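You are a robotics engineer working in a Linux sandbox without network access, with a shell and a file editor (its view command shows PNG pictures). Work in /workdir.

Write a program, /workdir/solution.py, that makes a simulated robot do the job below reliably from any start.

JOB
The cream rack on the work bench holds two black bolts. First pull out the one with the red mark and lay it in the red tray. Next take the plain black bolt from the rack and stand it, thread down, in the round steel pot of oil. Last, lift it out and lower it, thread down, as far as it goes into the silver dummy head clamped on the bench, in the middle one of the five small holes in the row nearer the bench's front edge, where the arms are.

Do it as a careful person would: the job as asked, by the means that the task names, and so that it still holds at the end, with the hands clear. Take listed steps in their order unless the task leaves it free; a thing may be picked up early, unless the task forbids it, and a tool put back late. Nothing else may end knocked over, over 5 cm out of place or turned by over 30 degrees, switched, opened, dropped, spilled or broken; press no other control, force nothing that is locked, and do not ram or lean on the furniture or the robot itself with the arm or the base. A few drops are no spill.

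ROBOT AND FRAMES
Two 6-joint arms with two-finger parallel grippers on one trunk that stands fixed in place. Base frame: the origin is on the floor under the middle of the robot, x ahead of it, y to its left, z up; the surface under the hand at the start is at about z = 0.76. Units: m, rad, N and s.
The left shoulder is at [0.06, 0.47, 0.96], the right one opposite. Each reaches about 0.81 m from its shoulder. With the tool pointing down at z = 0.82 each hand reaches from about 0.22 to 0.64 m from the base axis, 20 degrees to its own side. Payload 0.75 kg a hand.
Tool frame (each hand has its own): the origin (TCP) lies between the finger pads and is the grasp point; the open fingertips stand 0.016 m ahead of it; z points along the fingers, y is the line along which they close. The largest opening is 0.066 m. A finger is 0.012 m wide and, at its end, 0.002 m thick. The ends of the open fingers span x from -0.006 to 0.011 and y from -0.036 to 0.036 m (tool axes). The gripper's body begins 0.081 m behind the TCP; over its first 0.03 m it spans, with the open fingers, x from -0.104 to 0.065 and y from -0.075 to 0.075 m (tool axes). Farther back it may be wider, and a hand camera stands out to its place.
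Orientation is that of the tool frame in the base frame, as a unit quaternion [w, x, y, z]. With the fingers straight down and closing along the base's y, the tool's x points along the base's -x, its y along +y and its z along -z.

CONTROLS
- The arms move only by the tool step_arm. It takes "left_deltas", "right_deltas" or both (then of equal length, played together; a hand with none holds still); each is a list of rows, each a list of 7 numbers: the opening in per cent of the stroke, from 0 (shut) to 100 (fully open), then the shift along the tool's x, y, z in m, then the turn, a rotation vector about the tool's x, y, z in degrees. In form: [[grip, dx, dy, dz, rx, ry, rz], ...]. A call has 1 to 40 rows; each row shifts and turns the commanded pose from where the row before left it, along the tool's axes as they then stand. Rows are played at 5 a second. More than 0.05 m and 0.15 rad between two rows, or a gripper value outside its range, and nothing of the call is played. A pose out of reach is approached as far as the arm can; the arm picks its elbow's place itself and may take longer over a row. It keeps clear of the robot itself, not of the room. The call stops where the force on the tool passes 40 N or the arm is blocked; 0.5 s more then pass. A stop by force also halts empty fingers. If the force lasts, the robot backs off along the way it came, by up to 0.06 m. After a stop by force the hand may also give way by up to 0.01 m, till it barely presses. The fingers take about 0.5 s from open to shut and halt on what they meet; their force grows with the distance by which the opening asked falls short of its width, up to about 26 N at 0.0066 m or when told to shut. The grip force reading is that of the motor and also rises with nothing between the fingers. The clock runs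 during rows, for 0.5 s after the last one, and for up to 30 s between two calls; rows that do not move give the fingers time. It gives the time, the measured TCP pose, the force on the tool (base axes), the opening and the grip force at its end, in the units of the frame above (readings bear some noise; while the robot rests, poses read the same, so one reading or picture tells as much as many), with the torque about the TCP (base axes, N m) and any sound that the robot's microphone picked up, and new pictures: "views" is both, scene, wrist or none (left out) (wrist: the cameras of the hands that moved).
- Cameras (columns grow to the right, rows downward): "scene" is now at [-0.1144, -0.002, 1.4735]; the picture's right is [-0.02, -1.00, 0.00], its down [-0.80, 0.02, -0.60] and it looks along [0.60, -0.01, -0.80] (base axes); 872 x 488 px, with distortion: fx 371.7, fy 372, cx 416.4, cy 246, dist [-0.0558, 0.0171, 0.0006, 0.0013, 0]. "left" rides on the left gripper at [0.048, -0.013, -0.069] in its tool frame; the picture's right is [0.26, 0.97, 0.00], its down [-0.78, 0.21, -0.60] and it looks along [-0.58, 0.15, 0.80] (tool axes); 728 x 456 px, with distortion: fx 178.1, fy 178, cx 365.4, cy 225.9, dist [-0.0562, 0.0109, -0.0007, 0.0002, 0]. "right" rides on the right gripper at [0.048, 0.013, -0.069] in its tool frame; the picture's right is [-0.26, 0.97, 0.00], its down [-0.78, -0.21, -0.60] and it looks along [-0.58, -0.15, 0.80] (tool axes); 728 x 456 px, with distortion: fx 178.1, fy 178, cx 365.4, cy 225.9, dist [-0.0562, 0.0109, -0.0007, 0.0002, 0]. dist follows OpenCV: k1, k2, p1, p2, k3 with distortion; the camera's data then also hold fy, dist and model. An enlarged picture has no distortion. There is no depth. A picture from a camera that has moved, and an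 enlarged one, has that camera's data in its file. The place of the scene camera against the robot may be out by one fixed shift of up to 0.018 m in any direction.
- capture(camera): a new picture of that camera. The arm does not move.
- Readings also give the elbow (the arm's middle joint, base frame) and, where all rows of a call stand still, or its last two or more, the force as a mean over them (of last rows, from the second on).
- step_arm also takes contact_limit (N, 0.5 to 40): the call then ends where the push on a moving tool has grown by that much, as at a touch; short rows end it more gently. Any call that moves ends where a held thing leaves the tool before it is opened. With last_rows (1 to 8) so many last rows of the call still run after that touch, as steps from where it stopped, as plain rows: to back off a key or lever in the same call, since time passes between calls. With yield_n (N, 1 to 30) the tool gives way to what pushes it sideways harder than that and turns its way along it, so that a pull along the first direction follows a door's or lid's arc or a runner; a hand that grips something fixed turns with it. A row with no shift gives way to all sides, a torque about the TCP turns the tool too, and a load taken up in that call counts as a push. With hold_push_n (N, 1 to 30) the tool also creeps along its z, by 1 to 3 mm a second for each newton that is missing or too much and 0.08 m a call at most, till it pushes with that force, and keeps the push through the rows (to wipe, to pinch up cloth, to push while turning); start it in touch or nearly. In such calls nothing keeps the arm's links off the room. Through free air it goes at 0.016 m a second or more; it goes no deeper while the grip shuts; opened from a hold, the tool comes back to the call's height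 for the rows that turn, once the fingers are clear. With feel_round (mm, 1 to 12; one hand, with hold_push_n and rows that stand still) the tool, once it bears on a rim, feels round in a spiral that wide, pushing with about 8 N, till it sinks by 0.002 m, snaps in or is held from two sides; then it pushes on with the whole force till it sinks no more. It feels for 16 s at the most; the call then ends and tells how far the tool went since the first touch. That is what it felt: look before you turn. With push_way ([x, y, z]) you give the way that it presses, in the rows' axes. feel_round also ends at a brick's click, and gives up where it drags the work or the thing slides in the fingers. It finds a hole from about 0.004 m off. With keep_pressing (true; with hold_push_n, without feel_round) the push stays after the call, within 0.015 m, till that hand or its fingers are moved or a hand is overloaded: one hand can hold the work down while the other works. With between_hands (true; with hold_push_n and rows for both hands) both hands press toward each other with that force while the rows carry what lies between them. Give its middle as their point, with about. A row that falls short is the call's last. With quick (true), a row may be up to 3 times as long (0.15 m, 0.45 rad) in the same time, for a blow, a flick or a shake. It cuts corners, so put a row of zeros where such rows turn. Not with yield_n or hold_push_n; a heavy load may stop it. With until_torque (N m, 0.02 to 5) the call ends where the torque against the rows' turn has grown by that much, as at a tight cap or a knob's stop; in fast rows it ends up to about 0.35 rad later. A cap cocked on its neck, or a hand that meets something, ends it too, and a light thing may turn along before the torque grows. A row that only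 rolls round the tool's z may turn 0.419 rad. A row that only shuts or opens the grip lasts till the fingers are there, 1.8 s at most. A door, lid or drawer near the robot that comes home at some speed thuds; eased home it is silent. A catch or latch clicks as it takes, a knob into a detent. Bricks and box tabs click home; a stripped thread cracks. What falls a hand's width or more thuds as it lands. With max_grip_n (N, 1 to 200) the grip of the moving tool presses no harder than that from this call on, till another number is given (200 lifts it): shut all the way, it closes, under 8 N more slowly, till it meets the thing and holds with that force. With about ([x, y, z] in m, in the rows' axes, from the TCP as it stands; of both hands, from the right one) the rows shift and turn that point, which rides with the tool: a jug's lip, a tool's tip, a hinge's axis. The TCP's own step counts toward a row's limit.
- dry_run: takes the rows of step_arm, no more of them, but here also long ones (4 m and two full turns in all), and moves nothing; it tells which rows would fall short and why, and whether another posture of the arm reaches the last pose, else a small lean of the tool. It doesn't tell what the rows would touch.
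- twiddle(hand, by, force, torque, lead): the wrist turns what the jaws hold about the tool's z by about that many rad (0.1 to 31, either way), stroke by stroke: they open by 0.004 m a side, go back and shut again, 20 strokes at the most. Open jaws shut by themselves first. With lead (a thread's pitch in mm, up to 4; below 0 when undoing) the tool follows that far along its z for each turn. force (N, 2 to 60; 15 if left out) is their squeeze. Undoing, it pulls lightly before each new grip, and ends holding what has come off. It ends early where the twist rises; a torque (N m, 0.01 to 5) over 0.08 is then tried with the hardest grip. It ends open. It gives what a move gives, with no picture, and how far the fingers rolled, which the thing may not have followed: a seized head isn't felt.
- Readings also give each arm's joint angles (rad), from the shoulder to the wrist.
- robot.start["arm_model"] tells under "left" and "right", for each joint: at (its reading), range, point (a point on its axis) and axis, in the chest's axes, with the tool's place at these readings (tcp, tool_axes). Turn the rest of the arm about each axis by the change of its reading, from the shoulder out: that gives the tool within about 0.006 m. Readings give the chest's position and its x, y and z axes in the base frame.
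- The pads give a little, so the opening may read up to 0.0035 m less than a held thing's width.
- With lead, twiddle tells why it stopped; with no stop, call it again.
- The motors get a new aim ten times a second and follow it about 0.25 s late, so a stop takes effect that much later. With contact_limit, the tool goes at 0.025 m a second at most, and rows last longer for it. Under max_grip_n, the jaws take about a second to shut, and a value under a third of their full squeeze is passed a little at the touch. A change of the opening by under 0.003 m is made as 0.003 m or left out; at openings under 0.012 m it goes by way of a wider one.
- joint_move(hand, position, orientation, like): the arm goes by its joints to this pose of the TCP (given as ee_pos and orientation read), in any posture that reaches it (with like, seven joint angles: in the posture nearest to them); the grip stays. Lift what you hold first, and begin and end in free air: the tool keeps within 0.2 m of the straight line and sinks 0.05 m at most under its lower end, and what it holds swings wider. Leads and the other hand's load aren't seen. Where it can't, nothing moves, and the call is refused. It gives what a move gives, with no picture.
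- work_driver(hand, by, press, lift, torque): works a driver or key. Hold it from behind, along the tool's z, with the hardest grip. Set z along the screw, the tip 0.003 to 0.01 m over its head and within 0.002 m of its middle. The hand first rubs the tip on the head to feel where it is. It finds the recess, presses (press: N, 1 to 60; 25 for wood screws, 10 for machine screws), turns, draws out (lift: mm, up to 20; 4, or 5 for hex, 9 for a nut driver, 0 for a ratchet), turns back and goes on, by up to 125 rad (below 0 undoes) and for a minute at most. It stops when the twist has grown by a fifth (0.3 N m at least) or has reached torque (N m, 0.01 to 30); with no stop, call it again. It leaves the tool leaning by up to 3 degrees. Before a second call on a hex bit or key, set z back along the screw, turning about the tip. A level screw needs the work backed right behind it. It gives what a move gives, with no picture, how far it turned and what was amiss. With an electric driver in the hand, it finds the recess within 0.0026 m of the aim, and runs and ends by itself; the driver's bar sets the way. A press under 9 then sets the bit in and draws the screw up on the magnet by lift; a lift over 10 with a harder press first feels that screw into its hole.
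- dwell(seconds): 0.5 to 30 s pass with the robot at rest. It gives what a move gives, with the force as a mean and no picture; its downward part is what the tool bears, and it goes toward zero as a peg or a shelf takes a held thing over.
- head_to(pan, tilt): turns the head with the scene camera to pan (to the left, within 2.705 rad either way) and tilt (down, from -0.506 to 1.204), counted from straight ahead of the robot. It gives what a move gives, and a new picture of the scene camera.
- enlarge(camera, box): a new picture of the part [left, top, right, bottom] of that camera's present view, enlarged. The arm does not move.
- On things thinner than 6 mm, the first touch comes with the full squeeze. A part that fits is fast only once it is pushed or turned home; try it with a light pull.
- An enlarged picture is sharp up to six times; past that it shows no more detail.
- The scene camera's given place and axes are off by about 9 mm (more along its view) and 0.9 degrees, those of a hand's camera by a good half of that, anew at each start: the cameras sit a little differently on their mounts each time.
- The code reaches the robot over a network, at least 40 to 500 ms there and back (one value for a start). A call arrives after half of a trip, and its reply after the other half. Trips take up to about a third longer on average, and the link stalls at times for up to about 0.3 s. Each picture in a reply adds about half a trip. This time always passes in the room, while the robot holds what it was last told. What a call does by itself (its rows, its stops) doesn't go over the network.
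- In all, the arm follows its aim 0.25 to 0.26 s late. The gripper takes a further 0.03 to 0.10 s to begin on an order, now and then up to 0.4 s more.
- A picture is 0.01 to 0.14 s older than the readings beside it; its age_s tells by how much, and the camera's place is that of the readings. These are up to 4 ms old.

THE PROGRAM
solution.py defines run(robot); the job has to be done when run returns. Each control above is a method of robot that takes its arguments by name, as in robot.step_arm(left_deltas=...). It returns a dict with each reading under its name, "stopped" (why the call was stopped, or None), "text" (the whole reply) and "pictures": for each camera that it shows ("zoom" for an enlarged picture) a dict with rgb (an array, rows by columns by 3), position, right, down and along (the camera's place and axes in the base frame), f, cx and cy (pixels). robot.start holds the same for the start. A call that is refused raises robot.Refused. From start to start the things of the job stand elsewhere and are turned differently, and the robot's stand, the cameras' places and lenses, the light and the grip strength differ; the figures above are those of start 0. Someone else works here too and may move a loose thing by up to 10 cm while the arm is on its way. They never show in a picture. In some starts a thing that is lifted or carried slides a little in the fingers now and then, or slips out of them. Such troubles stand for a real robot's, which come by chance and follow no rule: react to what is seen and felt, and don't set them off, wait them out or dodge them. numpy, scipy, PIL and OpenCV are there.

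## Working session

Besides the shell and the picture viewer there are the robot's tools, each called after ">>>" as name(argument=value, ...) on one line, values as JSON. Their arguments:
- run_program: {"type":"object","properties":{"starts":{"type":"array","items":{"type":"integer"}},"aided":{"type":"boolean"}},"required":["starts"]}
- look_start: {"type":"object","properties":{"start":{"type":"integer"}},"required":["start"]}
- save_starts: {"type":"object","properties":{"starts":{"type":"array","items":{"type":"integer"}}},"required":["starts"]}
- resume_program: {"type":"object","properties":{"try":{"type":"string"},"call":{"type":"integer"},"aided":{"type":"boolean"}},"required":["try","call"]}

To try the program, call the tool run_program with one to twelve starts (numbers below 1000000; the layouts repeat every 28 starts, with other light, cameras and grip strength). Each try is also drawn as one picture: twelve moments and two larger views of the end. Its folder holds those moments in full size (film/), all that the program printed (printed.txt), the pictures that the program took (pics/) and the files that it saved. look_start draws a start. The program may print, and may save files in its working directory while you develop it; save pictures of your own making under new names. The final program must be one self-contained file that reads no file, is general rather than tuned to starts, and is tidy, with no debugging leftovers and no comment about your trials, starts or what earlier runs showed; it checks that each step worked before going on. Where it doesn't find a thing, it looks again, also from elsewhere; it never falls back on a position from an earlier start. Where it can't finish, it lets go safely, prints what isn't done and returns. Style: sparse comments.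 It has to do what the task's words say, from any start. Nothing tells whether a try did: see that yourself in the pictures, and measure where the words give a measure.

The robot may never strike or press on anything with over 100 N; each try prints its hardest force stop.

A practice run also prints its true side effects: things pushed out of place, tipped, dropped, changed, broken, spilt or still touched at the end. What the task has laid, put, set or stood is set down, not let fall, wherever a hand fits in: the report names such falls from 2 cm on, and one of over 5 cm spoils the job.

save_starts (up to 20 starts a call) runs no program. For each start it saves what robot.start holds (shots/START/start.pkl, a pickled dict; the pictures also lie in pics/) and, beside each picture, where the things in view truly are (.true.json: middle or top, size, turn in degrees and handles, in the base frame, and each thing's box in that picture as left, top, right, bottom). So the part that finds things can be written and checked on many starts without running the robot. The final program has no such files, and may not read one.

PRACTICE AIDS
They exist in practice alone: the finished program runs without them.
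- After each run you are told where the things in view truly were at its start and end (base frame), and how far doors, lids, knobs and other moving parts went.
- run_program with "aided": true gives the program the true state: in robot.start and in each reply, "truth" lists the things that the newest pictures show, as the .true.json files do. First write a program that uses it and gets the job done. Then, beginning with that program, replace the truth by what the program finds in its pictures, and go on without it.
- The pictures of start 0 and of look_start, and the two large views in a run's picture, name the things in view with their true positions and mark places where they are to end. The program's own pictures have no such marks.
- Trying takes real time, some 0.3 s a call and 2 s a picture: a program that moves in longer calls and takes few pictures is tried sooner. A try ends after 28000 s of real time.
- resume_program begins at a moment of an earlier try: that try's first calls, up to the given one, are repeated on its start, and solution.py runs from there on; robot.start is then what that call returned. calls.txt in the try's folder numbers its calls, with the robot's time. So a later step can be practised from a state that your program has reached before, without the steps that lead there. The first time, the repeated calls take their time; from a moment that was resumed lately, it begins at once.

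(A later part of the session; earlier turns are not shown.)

```bash
cd /workdir; ls -R runs/003_start0; head -c 2500 runs/003_start0/printed.txt; cat runs/003_start0/calls.txt; ls
```

```text
runs/003_start0:
calls.txt
film
film.png
out.pkl
pics
printed.txt
solution.py

runs/003_start0/film:
00_0s.png
01_0s.png
02_0s.png
03_6s.png
04_6s.png
05_6s.png
06_6s.png
07_6s.png
08_6s.png
09_8s.png
10_8s.png
11_8s.png

runs/003_start0/pics:
000_left.json
000_left.png
000_right.json
000_right.png
000_scene.json
000_scene.png
005_scene.json
005_scene.png
006_zoom.json
006_zoom.png
007_zoom.json
007_zoom.png
008_zoom.json
008_zoom.png
009_zoom.json
009_zoom.png
010_zoom.json
010_zoom.png
/workdir/runs/003_start0 ['.link', 'solution.py', 'printed.txt', 'pics'] True
t: 2.2
left_ee_pos: [0.3042, 0.3267, 1.1473]
left_orientation: [-0.006, 0.001, 1.0, 0.003]
left_contact_force: [9.5, -7.5, 6.4]
left_ft_torque: [-0.18, -0.41, 0.04]
left_width: 0.066
left_gripper_force: 0.1
left_joint angles: [0.531, -0.206, 0.0, 1.501, 0.002, 1.859, 0.529]
left_elbow: [0.0581, 0.4708, 1.2659]
right_ee_pos: [0.3632, -0.3475, 1.0797]
right_orientation: [-0.004, -0.001, 1.0, -0.002]
right_contact_force: [1.8, 1.2, 2.0]
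right_ft_torque: [-0.14, 0.31, -0.02]
right_width: 0.066
right_gripper_force: 0.0
right_joint angles: [0.384, -0.101, 0.0, 1.621, 0.0, 1.63, 0.382]
right_elbow: [0.0871, -0.4589, 1.2638]
left joints allow a turn about the tool's z of: [3.491, -2.443]
chest position: [0.0001, -0.0001, 0.96]
chest axes: [[1.0, 0.0, 0.0], [0.0, 1.0, 0.0], [0.0, 0.0, 1.0]]
head pan, tilt: [-0.021, 0.925]
3.1 [0.3041, 0.3279, 1.1476] [-0.007, 0.0, 1.0, 0.003]
4.0 [0.3039, 0.328, 1.1476] [-0.007, 0.0, 1.0, 0.003]
4.8 [0.3038, 0.3281, 1.1475] [-0.007, 0.0, 1.0, 0.003]
t: 6.0
left_ee_pos: [0.3036, 0.3282, 1.1475]
left_orientation: [-0.008, 0.0, 1.0, 0.003]
left_contact_force: [8.5, -5.9, 5.1]
left_ft_torque: [-0.08, -0.36, 0.07]
left_width: 0.066
left_gripper_force: 0.1
left_joint angles: [0.525, -0.208, 0.0, 1.504, 0.002, 1.862, 0.525]
left_elbow: [0.057, 0.4722, 1.266]
right_ee_pos: [0.3633, -0.3476, 1.0795]
right_orientation: [-0.004, -0.001, 1.0, -0.002]
right_contact_force: [1.4, 1.3, 1.5]
right_ft_torque: [-0.13, 0.24, -0.01]
right_width: 0.066
right_gripper_force: 0.1
right_joint angles: [0.384, -0.101, 0.0, 1.621, 0.0, 1.628, 0.382]
right_elbow: [0.0871, -0.4589, 1.2638]
chest position: [0.0001, -0.0001, 0.96]
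chest axes: [[1.0, 0.0, 0.0], [0.0, 1.0, 0.0], [0.0, 0.0, 1.0]]
head pan, tilt: [0.0, 0.852]
3.13 times; it has an f, cx and cy of its own {'position': array([-0.1086,  0.    ,  1.4806]), 'right': array([ 5.e-04, -1.e+00,  0.e+00]), 'down': array([-7.525e-01, -4.000e-04, -6.586e-01]), 'along': array([ 6.586e-01,  3.000e-04, -7.525e-01]), 'f': 1161.7, 'cx': 479.3, 'cy': 427.6, 'age_s': 0.108, 'rgb': (487, 872, 3)}
8.66 times; it has an f, cx and cy of its own {'position': array([-0.1086,  0.    ,  1.4806]), 'right': array([ 5.e-04, -1.e+00,  0.e+00]), 'down': array([-7.525e-01, -4.000e-04, -6.586e-01]), 'along': array([ 6.586e-01,  3.000e-04, -7.525e-01]), 'f': 3218.5, 'cx': 561.7, 'cy': 703.8, 'age_s': 0.113, 'rgb': (487, 872, 3)}
8.61 times; it has an f, cx an1 2.2 s step_arm
2 3.1 s step_arm
3 4.0 s step_arm
4 4.8 s step_arm
5 6.0 s head_to
6 6.3 s enlarge
7 6.6 s enlarge
8 6.8 s enlarge
9 7.0 s enlarge
10 7.3 s enlarge
11 7.5 s dry_run
pics
runs
shots
solution.py
start0
tmp
```

```bash
cd /workdir; python3 -c "
import cv2,numpy as np
ims=[cv2.resize(cv2.imread(f'runs/003_start0/pics/{n}.png'),(872,488)) for n in ['005_scene','006_zoom','007_zoom','008_zoom','009_zoom','010_zoom']]
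cv2.imwrite('tmp/m.png',np.vstack([np.hstack(ims[r*2:r*2+2]) for r in range(3)]))
"
```

```text
(no output)
```

View /workdir/tmp/m.png

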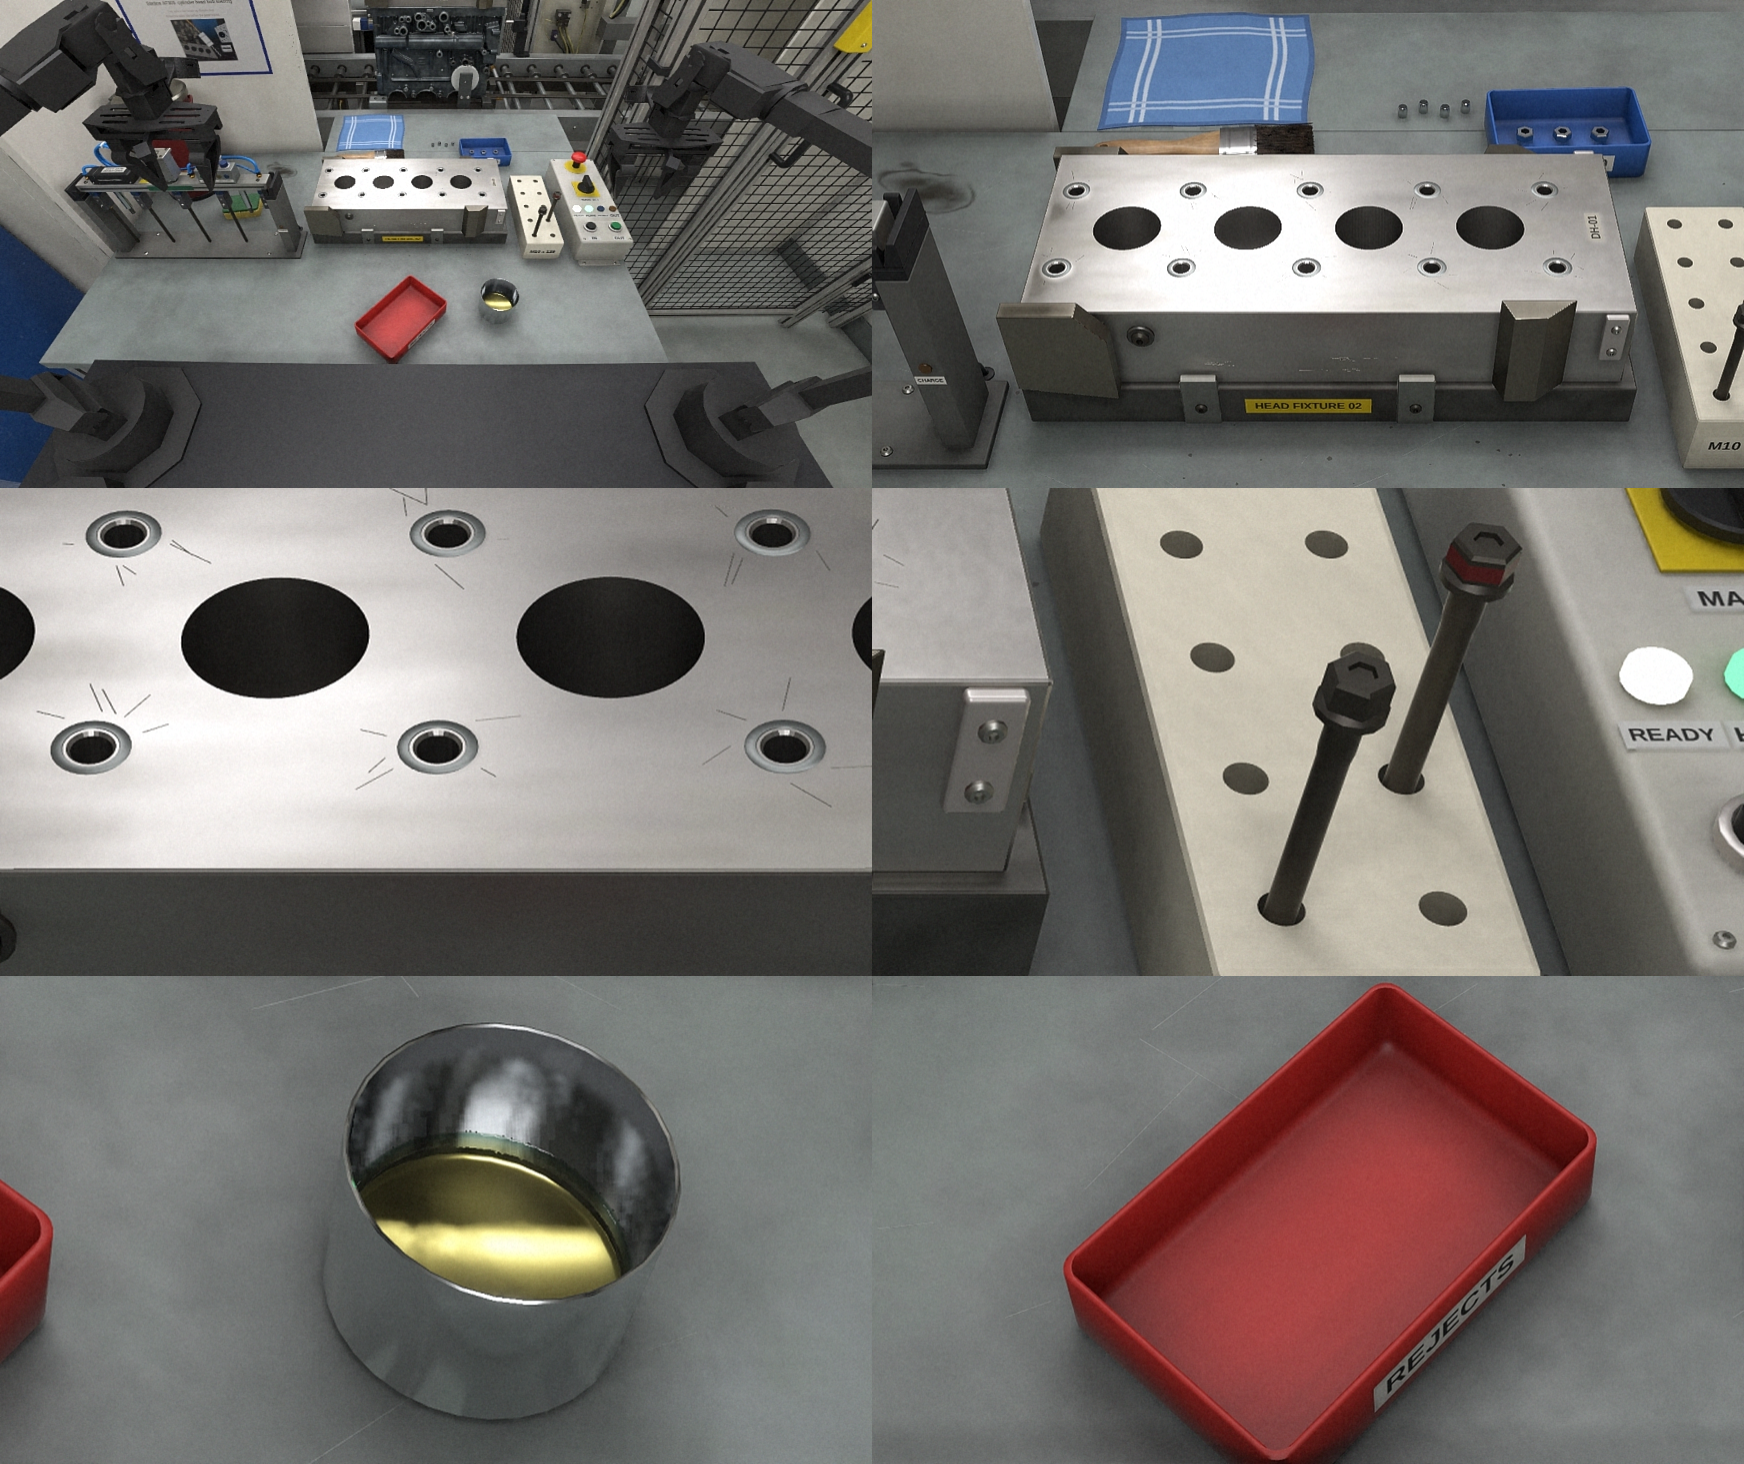

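```bash
cd /workdir; cat > tmp/meas.py <<'EOF'
import pickle,numpy as np,cv2
out=pickle.load(open('runs/003_start0/out.pkl','rb'))
def bp(p,u,v,z):
    d=p['along']+p['right']*(u-p['cx'])/p['f']+p['down']*(v-p['cy'])/p['f']
    return p['position']+d*(z-p['position'][2])/d[2]
p=out[0]['pictures']['zoom']
for uv in [(185,267),(309,267),(434,267),(560,267),(685,267),(203,190),(320,190),(437,190),(555,190),(672,190),(255,227),(375,227),(496,227),(618,227),(187,154),(735,154),(765,313),(400,312)]:
    print(uv,bp(p,*uv,0.887).round(4))
p=out[1]['pictures']['zoom']
for uv in [(397,259),(478,259),(409,259),(467,259),(416,259),(459,259),(181,150),(369,150)]:
    print(uv,bp(p,*uv,0.887).round(4))
p=out[2]['pictures']['zoom']
for uv in [(409,420),(571,420),(373,290),(529,290),(340,169),(309,56),(454,56),(547,420),(595,420)]:
    print('rack',uv,bp(p,*uv,0.82).round(4))
print(bp(p,487,185,0.908),bp(p,616,54,0.908))
print(out[0]['truth'] if 'truth' in out[0] else None)
cv2.imwrite('tmp/m.png',cv2.resize(p['rgb'][20:320,400:700,::-1],None,fx=4,fy=4,interpolation=cv2.INTER_CUBIC)*2)
EOF
python3 tmp/meas.py
```

```text
(185, 267) [0.5757 0.2277 0.887 ]
(309, 267) [0.5757 0.1319 0.887 ]
(434, 267) [0.5758 0.0353 0.887 ]
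(560, 267) [ 0.5758 -0.062   0.887 ]
(685, 267) [ 0.5759 -0.1586  0.887 ]
(203, 190) [0.672  0.2289 0.887 ]
(320, 190) [0.672  0.1321 0.887 ]
(437, 190) [0.6721 0.0354 0.887 ]
(555, 190) [ 0.6721 -0.0622  0.887 ]
(672, 190) [ 0.6722 -0.159   0.887 ]
(255, 227) [0.6241 0.1798 0.887 ]
(375, 227) [0.6241 0.0838 0.887 ]
(496, 227) [ 0.6242 -0.013   0.887 ]
(618, 227) [ 0.6242 -0.1106  0.887 ]
(187, 154) [0.7218 0.2504 0.887 ]
(735, 154) [ 0.722  -0.2183  0.887 ]
(765, 313) [ 0.5242 -0.212   0.887 ]
(400, 312) [0.5252 0.0593 0.887 ]
(397, 259) [0.5757 0.0462 0.887 ]
(478, 259) [0.5757 0.0237 0.887 ]
(409, 259) [0.5757 0.0429 0.887 ]
(467, 259) [0.5757 0.0267 0.887 ]
(416, 259) [0.5757 0.0409 0.887 ]
(459, 259) [0.5757 0.029  0.887 ]
(181, 150) [0.6232 0.1102 0.887 ]
(369, 150) [0.6233 0.0559 0.887 ]
rack (409, 420) [ 0.5044 -0.2865  0.82  ]
rack (571, 420) [ 0.5045 -0.3321  0.82  ]
rack (373, 290) [ 0.5562 -0.2868  0.82  ]
rack (529, 290) [ 0.5563 -0.3324  0.82  ]
rack (340, 169) [ 0.6081 -0.2873  0.82  ]
rack (309, 56) [ 0.6601 -0.2877  0.82  ]
rack (454, 56) [ 0.6601 -0.3332  0.82  ]
rack (547, 420) [ 0.5045 -0.3253  0.82  ]
rack (595, 420) [ 0.5045 -0.3389  0.82  ]
[ 0.50653441 -0.28621653  0.908     ] [ 0.55858454 -0.33302861  0.908     ]
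[{'name': 'red-marked reject bolt', 'centre': [0.55, -0.312, 0.837], 'size': [0.019, 0.019, 0.142], 'yaw': 48.0, 'tilt': 0, 'foot_top_z': [0.766, 0.908]}, {'name': 'reject tray', 'top': [0.302, 0.04, 0.764], 'size': [0.164, 0.104], 'yaw': -42.0}, {'name': 'head bolt', 'centre': [0.5, -0.268, 0.837], 'size': [0.019, 0.019, 0.142], 'yaw': -90.0, 'tilt': 0, 'foot_top_z': [0.766, 0.908]}, {'name': 'steel oil pot', 'centre': [0.335, -0.163, 0.79], 'size': [0.08, 0.078, 0.06], 'yaw': -160.0, 'tilt': 0, 'foot_top_z': [0.76, 0.82]}, {'name': 'probe tool zero button', 'centre': [0.518, 0.403, 1.016], 'handles': [[0.518, 0.403, 1.021]], 'moves': 'slides', 'axis': [0.0, 0.0, -1.0], 'now': -0.0, 'shut_open': [0.0, 0.004]}, {'name': 'black run-in button', 'centre': [0.515, -0.402, 0.836], 'handles': [[0.515, -0.402, 0.841]], 'moves': 'slides', 'axis': [0.0, 0.0, -1.0], 'now': -0.0, 'shut_open': [0.0, 0.004]}, {'name': 'green run-out button', 'centre': [0.515, -0.462, 0.836], 'handles': [[0.515, -0.462, 0.841]], 'moves': 'slides', 'axis': [0.0, 0.0, -1.0], 'now': -0.0, 'shut_open': [0.0, 0.004]}, {'name': 'right seat foot', 'centre': [0.52, 0.391, 0.89], 'moves': 'slides', 'axis': [0.0, 0.0, 1.0], 'now': -0.0, 'shut_open': [0.0, 0.003]}, {'name': 'multi-probe tool', 'centre': [0.531, 0.535, 0.973], 'size': [0.424, 0.057, 0.155], 'yaw': -90.0, 'tilt': 0, 'foot_top_z': [0.896, 1.051], 'handles': [[0.52, 0.535, 1.012]]}, {'name': 'fifth probe', 'centre': [0.52, 0.343, 0.845], 'moves': 'slides', 'axis': [0.0, 0.0, 1.0], 'now': -0.0, 'shut_open': [0.0, 0.014]}, {'name': 'bolt rack', 'centre': [0.6, -0.29, 0.79], 'size': [0.088, 0.25, 0.06], 'yaw': -90.0, 'tilt': 0, 'foot_top_z': [0.76, 0.82]}, {'name': 'main switch', 'centre': [0.655, -0.432, 0.844], 'handles': [[0.655, -0.432, 0.851]], 'moves':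 'turns', 'axis': [0.0, 0.0, -1.0], 'pivot': [0.655, -0.432, 0.833], 'now': 90.0, 'shut_open': [0.0, 90.0]}, {'name': 'fourth probe', 'centre': [0.52, 0.439, 0.845], 'moves': 'slides', 'axis': [0.0, 0.0, 1.0], 'now': -0.0, 'shut_open': [0.0, 0.014]}, {'name': 'third probe', 'centre': [0.52, 0.535, 0.845], 'moves': 'slides', 'axis': [0.0, 0.0, 1.0], 'now': -0.0, 'shut_open': [0.0, 0.014]}]
```

View /workdir/runs/003_start0/film.png

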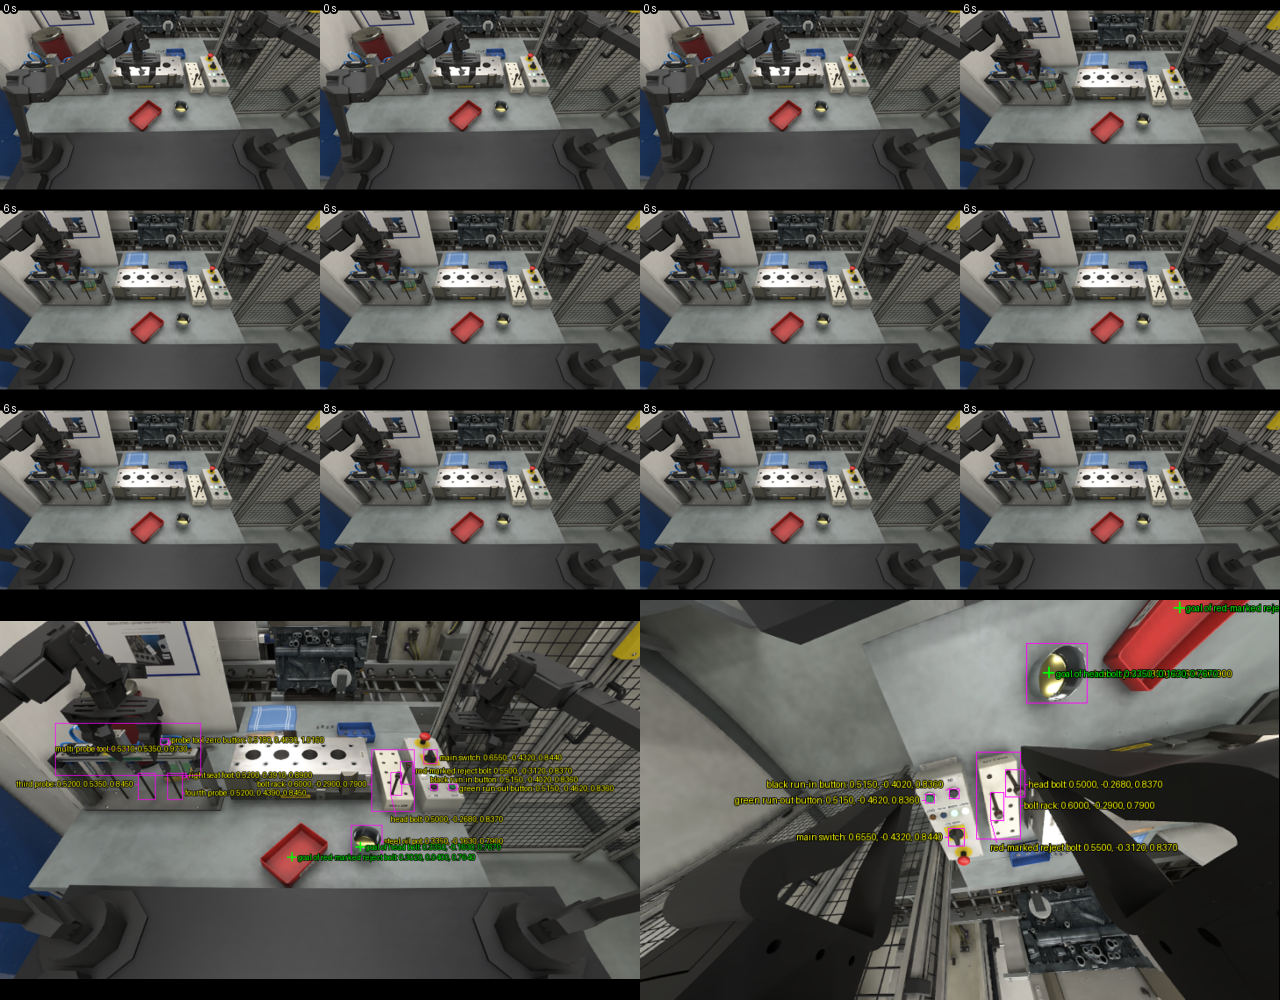

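```bash
mkdir -p /workdir/dev; cd /workdir; cat > dev/base.py <<'EOF'
import numpy as np, pickle
from scipy.spatial.transform import Rotation as Rot
UP = np.array([0,0,1.0])
SH = {'left': np.array([0.06,0.47,0.96]), 'right': np.array([0.06,-0.47,0.96])}
def rot(v): return Rot.from_rotvec(v).as_matrix()
def rvec(R): return Rot.from_matrix(R).as_rotvec()
def unit(v): return np.asarray(v,float)/np.linalg.norm(v)
def pose(r, h):
    q = r[h+'_orientation']
    return np.array(r[h+'_ee_pos']), Rot.from_quat([q[1], q[2], q[3], q[0]]).as_matrix()
def tool(az, pitch, roll=0):
    z = np.array([np.cos(az)*np.cos(pitch), np.sin(az)*np.cos(pitch), -np.sin(pitch)])
    y = np.array([-np.sin(az), np.cos(az), 0])
    return np.column_stack([np.cross(y,z), y, z]) @ rot([0,0,roll])
def azim(h,p): d=np.asarray(p)-SH[h]; return np.arctan2(d[1],d[0])
def rows_to(p0, R0, p1, R1, grip=100, step=0.035, turn=0.12):
    rv = rvec(R0.T @ R1)
    n = int(max(1, np.ceil(np.linalg.norm(p1-p0)/step), np.ceil(np.linalg.norm(rv)/turn)))
    rows = []; R = R0
    for i in range(n):
        d = R.T @ (p1-p0)/n
        rows.append([grip, *map(float, d), *map(float, np.degrees(rv/n))])
        R = R @ rot(rv/n)
    return rows
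def fk(model, q):
    R=np.eye(3); t=np.zeros(3)
    for a,p,q0,qi in zip(model['axis'],model['point'],model['at'],q):
        a=np.array(a); p=np.array(p)
        if not a.any(): continue
        Ri=rot(unit(a)*(qi-q0))
        t=t+R@(p-Ri@p); R=R@Ri
    return t+R@np.array(model['tcp'])+[0,0,0.96], R@np.array(model['tool_axes']).T
class Dev:
    def __init__(s, robot):
        s.robot=robot; s.r=robot.start; s.log=[]
        s.cmd={h:pose(s.r,h) for h in SH}; s.grip={h:100 for h in SH}
    def step(s,h,rows,**k):
        k.setdefault('views','none')
        s.r=s.robot.step_arm(**{h+'_deltas':rows},**k)
        if s.r['stopped']: print('STOP',s.r['stopped'])
        return s.r
    def go(s,h,p,R,grip=None,step=0.035,hold=1,**k):
        if grip is not None: s.grip[h]=grip
        p=np.array(p,float)
        rows=rows_to(*s.cmd[h],p,R,s.grip[h],step)+[[s.grip[h],0,0,0,0,0,0]]*hold
        while len(rows)>40:
            s.step(h,rows[:40]); rows=rows[40:]
        s.step(h,rows,**k); s.cmd[h]=(p,R)
        s.show(h)
        return s.r
    def show(s,h):
        pm,Rm=pose(s.r,h); p,R=s.cmd[h]
        print('%5.1f'%s.r['t'],h,p.round(3),'err',((pm-p)*1000).round(1),np.degrees(rvec(Rm@R.T)).round(1),'q',np.degrees(s.r[h+'_joint angles']).round(0)[[0,1,3,4,5,6]],'F',s.r[h+'_contact_force'],'w',s.r[h+'_width'],s.r[h+'_gripper_force'])
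def proj(pic,P):
    d=np.asarray(P)-pic['position']; z=d@pic['along']
    x,y=(d@pic['right'])/z,(d@pic['down'])/z
    if 'dist' in pic:
        k1,k2,p1,p2,k3=pic['dist']; r2=x*x+y*y; k=1+k1*r2+k2*r2**2+k3*r2**3
        x,y=x*k+2*p1*x*y+p2*(r2+2*x*x), y*k+p1*(r2+2*y*y)+2*p2*x*y
    return np.stack([pic['cx']+pic['f']*x, pic['cy']+pic.get('fy',pic['f'])*y],-1)
EOF
cat > solution.py <<'EOF'
import sys; sys.path.insert(0,'/workdir/dev')
from base import *
def run(robot):
    d=Dev(robot); out=[]
    rng=np.random.default_rng(1)
    p,R=d.cmd['left']; d.go('left',[0.28,0.33,1.12],R)
    for h in ['right','left']:
        for i in range(22):
            while True:
                p=np.array([rng.uniform(0.3,0.55), rng.uniform(-0.3,0.05) if h=='right' else rng.uniform(-0.05,0.22), rng.uniform(0.99,1.1)])
                az=azim(h,p); pitch=np.radians(rng.uniform(35,90))
                if i>=11:
                    az+=rng.uniform(-0.4,0.4); pitch=np.radians(rng.uniform(55,90))
                R=tool(az,pitch,rng.uniform(-0.4,0.4))
                if np.linalg.norm(p-0.2*R[:,2]-SH[h])<0.57: break
            r=d.go(h,p,R,views='wrist',hold=2)
            out.append((h,d.cmd[h],r))
        if h=='right':
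            d.go(h,[0.3,-0.4,1.1],tool(0,np.pi/2))
    pickle.dump((robot.start,out),open('out.pkl','wb'))
EOF
```

```text
(no output)
```

>>> run_program(starts=[0,28])

```text
start 0: the program ran to its end; ended at 105 s after 46 calls; force stops 0; side effects: none; picture: runs/004_start0/film.png
truly, at the start (base frame, m): red-marked reject bolt middle [0.55, -0.312, 0.837], turned 48.0 degrees; reject tray top [0.302, 0.04, 0.764], turned -42.0 degrees; head bolt middle [0.5, -0.268, 0.837], turned -90.0 degrees; steel oil pot middle [0.335, -0.163, 0.79], turned -160.0 degrees; black run-in button middle [0.515, -0.402, 0.836], slid to -0.0 (shut 0.0, open 0.004); green run-out button middle [0.515, -0.462, 0.836], slid to -0.0 (shut 0.0, open 0.004); red parts tray middle [0.302, 0.04, 0.78], turned -42.0 degrees; bolt rack middle [0.6, -0.29, 0.79], turned -90.0 degrees; main switch middle [0.655, -0.432, 0.844], turned to 90.0 degrees (shut 0.0, open 90.0); dummy head on the bench middle [0.63, 0.033, 0.843], turned -90.0 degrees; probe tool zero button middle [0.518, 0.403, 1.016], slid to -0.0 (shut 0.0, open 0.004)
truly, at the end (base frame, m): red-marked reject bolt middle [0.55, -0.312, 0.837], turned 48.0 degrees; reject tray top [0.302, 0.04, 0.764], turned -42.0 degrees; head bolt middle [0.5, -0.268, 0.837], turned -90.0 degrees; steel oil pot middle [0.335, -0.163, 0.79], turned -160.0 degrees; dummy head on the bench middle [0.63, 0.033, 0.843], turned -90.0 degrees; red parts tray middle [0.302, 0.04, 0.78], turned -42.0 degrees; black run-in button middle [0.515, -0.402, 0.836], slid to -0.0 (shut 0.0, open 0.004); green run-out button middle [0.515, -0.462, 0.836], slid to -0.0 (shut 0.0, open 0.004); right seat foot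 middle [0.52, 0.391, 0.89], slid to -0.0 (shut 0.0, open 0.003); bolt rack middle [0.6, -0.29, 0.79], turned -90.0 degrees; main switch middle [0.655, -0.432, 0.844], turned to 90.0 degrees (shut 0.0, open 90.0)
truly, parts that move: black run-in button slides from 0 (shut) to 4 (open) mm: -0 at the start, -0 to -0 on the way, -0 at the end; green run-out button slides from 0 (shut) to 4 (open) mm: -0 at the start, -0 to -0 on the way, -0 at the end; main switch turns from 0 (shut) to 90 (open) degrees: 90 at the start, 90 to 90 on the way, 90 at the end; probe tool zero button slides from 0 (shut) to 4 (open) mm: -0 at the start, -0 to -0 on the way, -0 at the end; probe tool slide switch slides from 0 (shut) to 12 (open) mm: 0 at the start, 0 to 0 on the way, 0 at the end; right seat foot slides from 0 (shut) to 3 (open) mm: -0 at the start, -0 to -0 on the way, -0 at the end; fourth probe slides from 0 (shut) to 14 (open) mm: -0 at the start, -0 to -0 on the way, -0 at the end; third probe slides from 0 (shut) to 14 (open) mm: -0 at the start, -0 to -0 on the way, -0 at the end
.095] err [0.4 5.2 5.6] [-0.4 -0.4  0.2] q [51. 21. 66.  0. 46. -1.] F [-11.3, 14.7, -8.6] w 0.066 0.0
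 67.4 left [0.336 0.144 1.02 ] err [ 0.2 -0.9 -3.1] [ 0.6  0.5 -0.1] q [ 50. -10. 122.   0.  21.  21.] F [9.2, -10.2, 1.9] w 0.066 0.1
 70.2 left [0.344 0.002 1.049] err [-0.   2.5  4.7] [-0.3 -0.   0.6] q [ 59.  17.  74.  -0.  59. -20.] F [-8.5, 16.5, -7.6] w 0.066 0.0
 72.2 left [ 0.306 -0.018  1.03 ] err [  0.9  -1.7 -10.5] [1.2 0.5 0.2] q [63. 11. 97. -1. 24. -4.] F [8.1, -15.5, 1.0] w 0.066 0.1
 73.9 left [0.365 0.021 1.022] err [ 0.6 -1.  -9. ] [1.  0.5 0.1] q [ 56.  10.  99.  -1.  22. -10.] F [10.4, -13.9, 1.5] w 0.066 0.0
 75.9 left [0.463 0.114 0.994] err [-2.   0.   3.9] [-0.8 -0.2 -0.2] q [41. 16. 87.  1. 45. -9.] F [-13.6, 10.7, -3.6] w 0.066 0.0
 77.9 left [0.339 0.054 0.992] err [ 1.5  0.8 -6.8] [0.7 0.9 0.1] q [ 56.   5. 113.   1.  13.  12.] F [10.4, -12.8, -0.1] w 0.066 0.1
 79.8 left [0.404 0.075 1.087] err [-4.   1.8  5.1] [-0.5 -0.4 -0.4] q [49.  7. 83.  0. 52. 21.] F [-10.7, 10.4, -8.4] w 0.066 0.0
 81.8 left [0.502 0.162 1.091] err [-3.4  1.1  2.3] [-0.5 -0.  -0.1] q [37. 16. 67. -5. 68. 33.] F [-13.9, 10.0, -8.0] w 0.066 0.0
 84.1 left [0.316 0.21  1.061] err [ 4.7  1.1 -4.4] [-0.1  0.1  0.5] q [44. -4. 96.  1. 80. 12.] F [11.4, -10.4, 3.0] w 0.066 0.0
 86.5 left [0.342 0.025 1.051] err [-2.1  4.7  5.2] [-0.2 -0.   0.4] q [58. 19. 68. -0. 73. -3.] F [-9.1, 15.1, -5.7] w 0.066 0.1
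 88.6 left [0.363 0.058 1.094] err [-0.  -3.1 -7.5] [ 0.8  0.8 -0.2] q [55. 10. 78. -3. 61. 26.] F [5.7, -7.6, -0.7] w 0.066 0.0
 91.0 left [ 0.353 -0.013  1.098] err [1.  3.6 4.8] [-0.4 -0.2  0.6] q [ 57.  19.  61.   4.  66. -14.] F [-10.8, 16.3, -9.9] w 0.066 0.2
 93.9 left [0.371 0.173 1.072] err [ 1.6 -3.4 -6.5] [ 0.2  0.9 -0. ] q [44. 11. 74. -1. 89. 29.] F [10.9, -11.0, 2.9] w 0.066 0.0
 95.8 left [0.353 0.16  1.021] err [ 2.2 -0.  -5.1] [0.4 0.5 0.4] q [ 47.  -1. 103.  -0.  54.  16.] F [10.7, -10.5, 3.1] w 0.066 0.0
 98.2 left [0.331 0.211 1.066] err [-3.1  2.1  2.7] [-1.  -0.2  0.5] q [ 43.   0.  88.   1.  89. -21.] F [-10.3, 7.8, -8.8] w 0.066 0.1
100.1 left [0.419 0.123 1.032] err [-3.4  3.3  4.7] [-0.3  0.3  0.1] q [ 43.  10.  84.   3.  61. -20.] F [-11.4, 9.5, -2.7] w 0.066 0.1
102.1 left [0.343 0.116 0.994] err [-0.8  2.   3.5] [-0.7 -0.4  0.5] q [ 51.  18.  78.   0.  83. -23.] F [-9.9, 13.3, -6.2] w 0.066 0.2
104.4 left [0.428 0.02  1.033] err [-0.2  2.6  4.1] [-0.1  0.1 -0.2] q [ 48.  29.  56.   8.  71. -16.] F [-13.5, 14.5, -5.0] w 0.066 0.2

start 28: the program ran to its end; ended at 108 s after 46 calls; force stops 0; side effects: none; picture: runs/004_start28/film.png
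truly, at the start (base frame, m): red-marked reject bolt middle [0.55, -0.312, 0.837], turned 48.0 degrees; reject tray top [0.302, 0.04, 0.764], turned -42.0 degrees; head bolt middle [0.5, -0.268, 0.837], turned -90.0 degrees; steel oil pot middle [0.335, -0.163, 0.79], turned -160.0 degrees; red parts tray middle [0.302, 0.04, 0.78], turned -42.0 degrees; black run-in button middle [0.515, -0.402, 0.836], slid to -0.0 (shut 0.0, open 0.004); green run-out button middle [0.515, -0.462, 0.836], slid to -0.0 (shut 0.0, open 0.004); bolt rack middle [0.6, -0.29, 0.79], turned -90.0 degrees; dummy head on the bench middle [0.63, 0.033, 0.843], turned -90.0 degrees; main switch middle [0.655, -0.432, 0.844], turned to 90.0 degrees (shut 0.0, open 90.0)
truly, at the end (base frame, m): red-marked reject bolt middle [0.55, -0.312, 0.837], turned 48.0 degrees; reject tray top [0.302, 0.04, 0.764], turned -42.0 degrees; head bolt middle [0.5, -0.268, 0.837], turned -90.0 degrees; steel oil pot middle [0.335, -0.163, 0.79], turned -160.0 degrees; dummy head on the bench middle [0.63, 0.033, 0.843], turned -90.0 degrees; red parts tray middle [0.302, 0.04, 0.78], turned -42.0 degrees; black run-in button middle [0.515, -0.402, 0.836], slid to -0.0 (shut 0.0, open 0.004); green run-out button middle [0.515, -0.462, 0.836], slid to -0.0 (shut 0.0, open 0.004); right seat foot middle [0.52, 0.391, 0.89], slid to -0.0 (shut 0.0, open 0.003); bolt rack middle [0.6, -0.29, 0.79], turned -90.0 degrees; main switch middle [0.655, -0.432, 0.844], turned to 90.0 degrees (shut 0.0, open 90.0)
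truly, parts that move: black run-in button slides from 0 (shut) to 4 (open) mm: -0 at the start, -0 to -0 on the way, -0 at the end; green run-out button slides from 0 (shut) to 4 (open) mm: -0 at the start, -0 to -0 on the way, -0 at the end; main switch turns from 0 (shut) to 90 (open) degrees: 90 at the start, 90 to 90 on the way, 90 at the end; probe tool zero button slides from 0 (shut) to 4 (open) mm: -0 at the start, -0 to -0 on the way, -0 at the end; probe tool slide switch slides from 0 (shut) to 12 (open) mm: 0 at the start, 0 to 0 on the way, 0 at the end; fourth probe slides from 0 (shut) to 14 (open) mm: -0 at the start, -0 to -0 on the way, -0 at the end; third probe slides from 0 (shut) to 14 (open) mm: -0 at the start, -0 to -0 on the way, -0 at the end; red emergency stop button slides from 0 (shut) to 8 (open) mm: 0 at the start, 0 to 0 on the way, 0 at the end
5.7] [-0.2 -0.3 -0.2] q [51. 21. 66.  0. 47. -1.] F [-11.7, 14.5, -8.1] w 0.0661 0.1
 69.4 left [0.336 0.144 1.02 ] err [ 1.3  1.2 -5.7] [ 0.6  0.6 -0.2] q [ 49. -10. 123.   2.  21.  19.] F [8.6, -11.6, 0.9] w 0.0661 0.1
 72.2 left [0.344 0.002 1.049] err [-1.   4.4  3.8] [-0.8  0.   0.7] q [ 59.  16.  75.   0.  58. -20.] F [-9.0, 15.9, -6.5] w 0.0661 0.1
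 74.2 left [ 0.306 -0.018  1.03 ] err [ 1.9  1.4 -8.8] [ 1.3  0.5 -0.3] q [63. 10. 98.  1. 24. -6.] F [8.9, -15.1, 1.0] w 0.0661 0.0
 76.0 left [0.365 0.021 1.022] err [ 0.3  0.1 -6.8] [ 0.6  0.6 -0.3] q [ 56.  10. 100.   1.  22. -12.] F [8.6, -12.0, 0.9] w 0.0661 0.1
 78.1 left [0.463 0.114 0.994] err [-2.   3.3  3.2] [-0.7 -0.1 -0.1] q [41. 15. 88.  1. 45. -9.] F [-12.3, 10.0, -4.3] w 0.0661 0.1
 80.2 left [0.339 0.054 0.992] err [ 2.4  0.3 -3.5] [0.8 0.6 0.1] q [ 56.   5. 112.   1.  14.  12.] F [9.9, -11.3, -0.6] w 0.0661 0.0
 82.2 left [0.404 0.075 1.087] err [-2.9  2.8  5. ] [-0.8 -0.2 -0.1] q [49.  7. 83.  1. 52. 22.] F [-10.2, 11.6, -7.3] w 0.0661 0.0
 84.2 left [0.502 0.162 1.091] err [-0.6  1.4  5.2] [-0.7 -0.  -0.3] q [36. 16. 66. -5. 68. 33.] F [-15.8, 11.9, -9.5] w 0.0661 0.0
 86.6 left [0.316 0.21  1.061] err [4.2 0.7 0.1] [-0.2  0.2  0.4] q [44. -4. 95.  1. 81. 12.] F [10.2, -10.2, 3.9] w 0.0661 0.0
 89.0 left [0.342 0.025 1.051] err [-0.1  3.5  8.7] [-0.4 -0.1  0.3] q [58. 19. 67.  0. 74. -3.] F [-9.8, 16.2, -7.6] w 0.0661 0.1
 91.3 left [0.363 0.058 1.094] err [-0.4 -2.2 -8.5] [ 0.9  0.8 -0.1] q [55. 10. 78. -3. 61. 26.] F [11.7, -17.6, 6.2] w 0.0661 0.1
 93.7 left [ 0.353 -0.013  1.098] err [0.6 3.2 4.7] [-0.5 -0.3  0.3] q [ 57.  19.  61.   5.  66. -15.] F [-10.5, 14.8, -9.6] w 0.0661 0.1
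 96.7 left [0.371 0.173 1.072] err [ 2.1 -2.  -5.9] [-0.   0.4 -0. ] q [44. 11. 75. -1. 89. 29.] F [12.9, -12.7, 3.1] w 0.0661 0.0
 98.8 left [0.353 0.16  1.021] err [ 1.6 -0.5 -2.2] [0.5 0.8 0.7] q [ 47.  -1. 102.  -0.  55.  17.] F [11.0, -10.2, 2.8] w 0.0661 0.1
101.2 left [0.331 0.211 1.066] err [-3.3  1.   2.6] [-1.1 -0.1  0.3] q [ 43.   1.  88.   1.  89. -21.] F [-10.0, 8.2, -8.1] w 0.0661 0.0
103.2 left [0.419 0.123 1.032] err [-4.2  2.8  4.5] [ 0.1  0.1 -0.1] q [ 43.  10.  84.   2.  61. -20.] F [-9.9, 10.9, -4.5] w 0.0661 0.2
105.2 left [0.343 0.116 0.994] err [-1.3  1.3  4.6] [-0.7 -0.2  0.3] q [ 51.  18.  77.   0.  84. -23.] F [-10.2, 13.5, -5.7] w 0.0661 0.1
107.5 left [0.428 0.02  1.033] err [-4.8  1.4  3.8] [-0.1  0.  -0.1] q [ 48.  29.  57.   8.  70. -16.] F [-13.6, 15.7, -6.2] w 0.0661 0.1
```

```bash
cd /workdir; python3 -c "
import cv2,numpy as np,pickle
s,out=pickle.load(open('runs/004_start0/out.pkl','rb'))
ims=[out[i][2]['pictures'][out[i][0]]['rgb'][:,:,::-1] for i in [0,3,6,12,23,26]]
cv2.imwrite('tmp/m.png',np.vstack([np.hstack(ims[r*2:r*2+2]) for r in range(3)]))
"; head -24 runs/004_start0/printed.txt
```

```text
  2.6 left [0.28 0.33 1.12] err [ 3.7 -0.8 -0.5] [-0.5  0.2  0.1] q [ 32. -17.  96.   0. 101.  32.] F [9.0, -8.3, 5.2] w 0.066 0.1
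  6.1 right [ 0.406 -0.01   1.035] err [ 1.5 -2.8 -0.7] [-0.6 -0.1 -0.3] q [ 53.  28.  59.  -1.  69. -21.] F [-13.6, -18.7, -6.4] w 0.066 0.1
  8.7 right [ 0.413 -0.253  1.034] err [ 1.2  2.6 -4.7] [-0.8  0.6  0.2] q [ 32. -12. 120.  -1.  30. -10.] F [11.8, 8.7, 3.8] w 0.066 0.1
 10.8 right [ 0.481 -0.111  1.02 ] err [ 0.7 -3.1 -0.1] [-0.4 -0.1 -0.2] q [40. 12. 94. -0. 28. 21.] F [-12.6, -11.0, -4.2] w 0.066 0.1
 13.2 right [ 0.429 -0.259  1.059] err [  0.8   1.1 -12.5] [-0.7  1.5 -0.2] q [30.  6. 86.  0. 77.  5.] F [0.2, -0.1, -9.5] w 0.066 0.0
 15.1 right [ 0.529 -0.286  1.048] err [-3.2 -0.6  3. ] [-0.  -0.1 -0.3] q [ 22.   8.  86.  -0.  56. -20.] F [-8.9, -2.9, -1.2] w 0.066 0.1
 18.1 right [ 0.46  -0.002  1.055] err [-0.5 -3.5 -2.1] [-0.7  0.1  0. ] q [49. 26. 64. -0. 50. 15.] F [-14.4, -16.6, -5.9] w 0.066 0.0
 20.0 right [ 0.427 -0.121  1.073] err [ 0.9  3.6 -9.8] [-1.   0.8 -0. ] q [44.  2. 98. -1. 34. 15.] F [12.2, 13.2, 3.3] w 0.066 0.0
 22.4 right [ 0.369 -0.298  1.061] err [ 2.   1.7 -4.5] [-0.2  0.5 -0.3] q [ 29. -10. 103.   0.  72.  16.] F [9.8, 7.4, 1.8] w 0.066 0.1
 24.2 right [ 0.37  -0.225  1.06 ] err [-1.3 -2.6  0.4] [ 0.  -0.5 -0.1] q [38. -1. 92. -0. 78. 21.] F [-11.2, -9.4, -8.9] w 0.066 0.0
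 26.5 right [ 0.338 -0.131  1.088] err [ 1.5  1.8 -8. ] [-1.1  0.6 -0.5] q [51. -4. 96. -1. 58.  5.] F [10.5, 12.7, 5.7] w 0.066 0.0
 28.5 right [ 0.306 -0.064  1.091] err [ 0.3 -2.6  0.5] [-0.3 -0.6 -0.1] q [59. 17. 61. -1. 92. 18.] F [-10.5, -19.0, -11.4] w 0.066 0.0
 31.0 right [ 0.465 -0.214  1.075] err [  1.3   3.3 -10.6] [-0.8  1.1 -0.2] q [28.  5. 89. 12. 57. -8.] F [17.5, 9.2, 6.1] w 0.066 0.1
 33.2 right [ 0.341 -0.169  1.025] err [ 1.8  2.7 -6.3] [-0.7  0.3 -0.3] q [ 50.  -1. 102.  -8.  60.  -2.] F [10.0, 10.9, 1.4] w 0.066 0.1
 35.2 right [ 0.366 -0.153  1.002] err [-1.4 -0.5  1.7] [-0.1 -0.3  0.1] q [47. 10. 89. -1. 72. 13.] F [-11.9, -12.9, -5.2] w 0.066 0.0
 36.7 right [ 0.332 -0.168  1.036] err [ 3.8  1.7 -7.7] [-1.1  0.3  0.2] q [48.  1. 96. -1. 70. 18.] F [11.0, 11.9, 5.9] w 0.066 0.1
 38.9 right [ 0.482 -0.172  1.039] err [-2.4 -2.1 -0.3] [-0.1  0.5 -0.1] q [ 39.  13.  81. -11.  61.  15.] F [-14.0, -9.6, -4.9] w 0.066 0.1
 40.9 right [ 0.379 -0.19   1.053] err [ 4.2 -0.9 -7.6] [-0.7  0.5 -0.6] q [40.  9. 82.  1. 83. -1.] F [14.1, 12.9, 4.4] w 0.066 0.0
 43.2 right [ 0.333 -0.123  1.076] err [  2.2   0.9 -11. ] [-1.4  0.7 -0.4] q [ 50.   6.  82.   3.  77. -30.] F [8.1, 8.5, 1.2] w 0.066 0.1
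 45.4 right [ 0.398 -0.219  1.083] err [ 0.7  1.5 -9.4] [-0.9  0.8  0.3] q [ 34.   5.  82.   5.  82. -16.] F [-4.8, -2.3, -8.5] w 0.066 0.1
 47.7 right [ 0.43  -0.192  1.034] err [-1.9 -1.5  1.4] [-0.1  0.   0.2] q [37. 20. 67. -0. 92. 25.] F [-15.8, -13.0, -8.6] w 0.066 0.0
 50.4 right [ 0.39  -0.075  1.032] err [  2.6   0.9 -13.2] [-1.4  0.9 -0.6] q [50. 11. 90. -1. 46.  0.] F [12.1, 13.5, 2.3] w 0.066 0.0
 52.4 right [ 0.391 -0.034  0.993] err [ 1.2 -3.6 -0.3] [-0.   0.1 -0.3] q [ 53.  26.  68.  -2.  68. -10.] F [-12.8, -18.0, -6.4] w 0.066 0.0
 55.9 right [ 0.3 -0.4  1.1] err [ 1.7  2.2 -3.2] [ 0.1  0.2 -0.3] q [ 17. -20. 103.   0.  97.  17.] F [11.8, 4.0, 5.3] w 0.066 0.1
```

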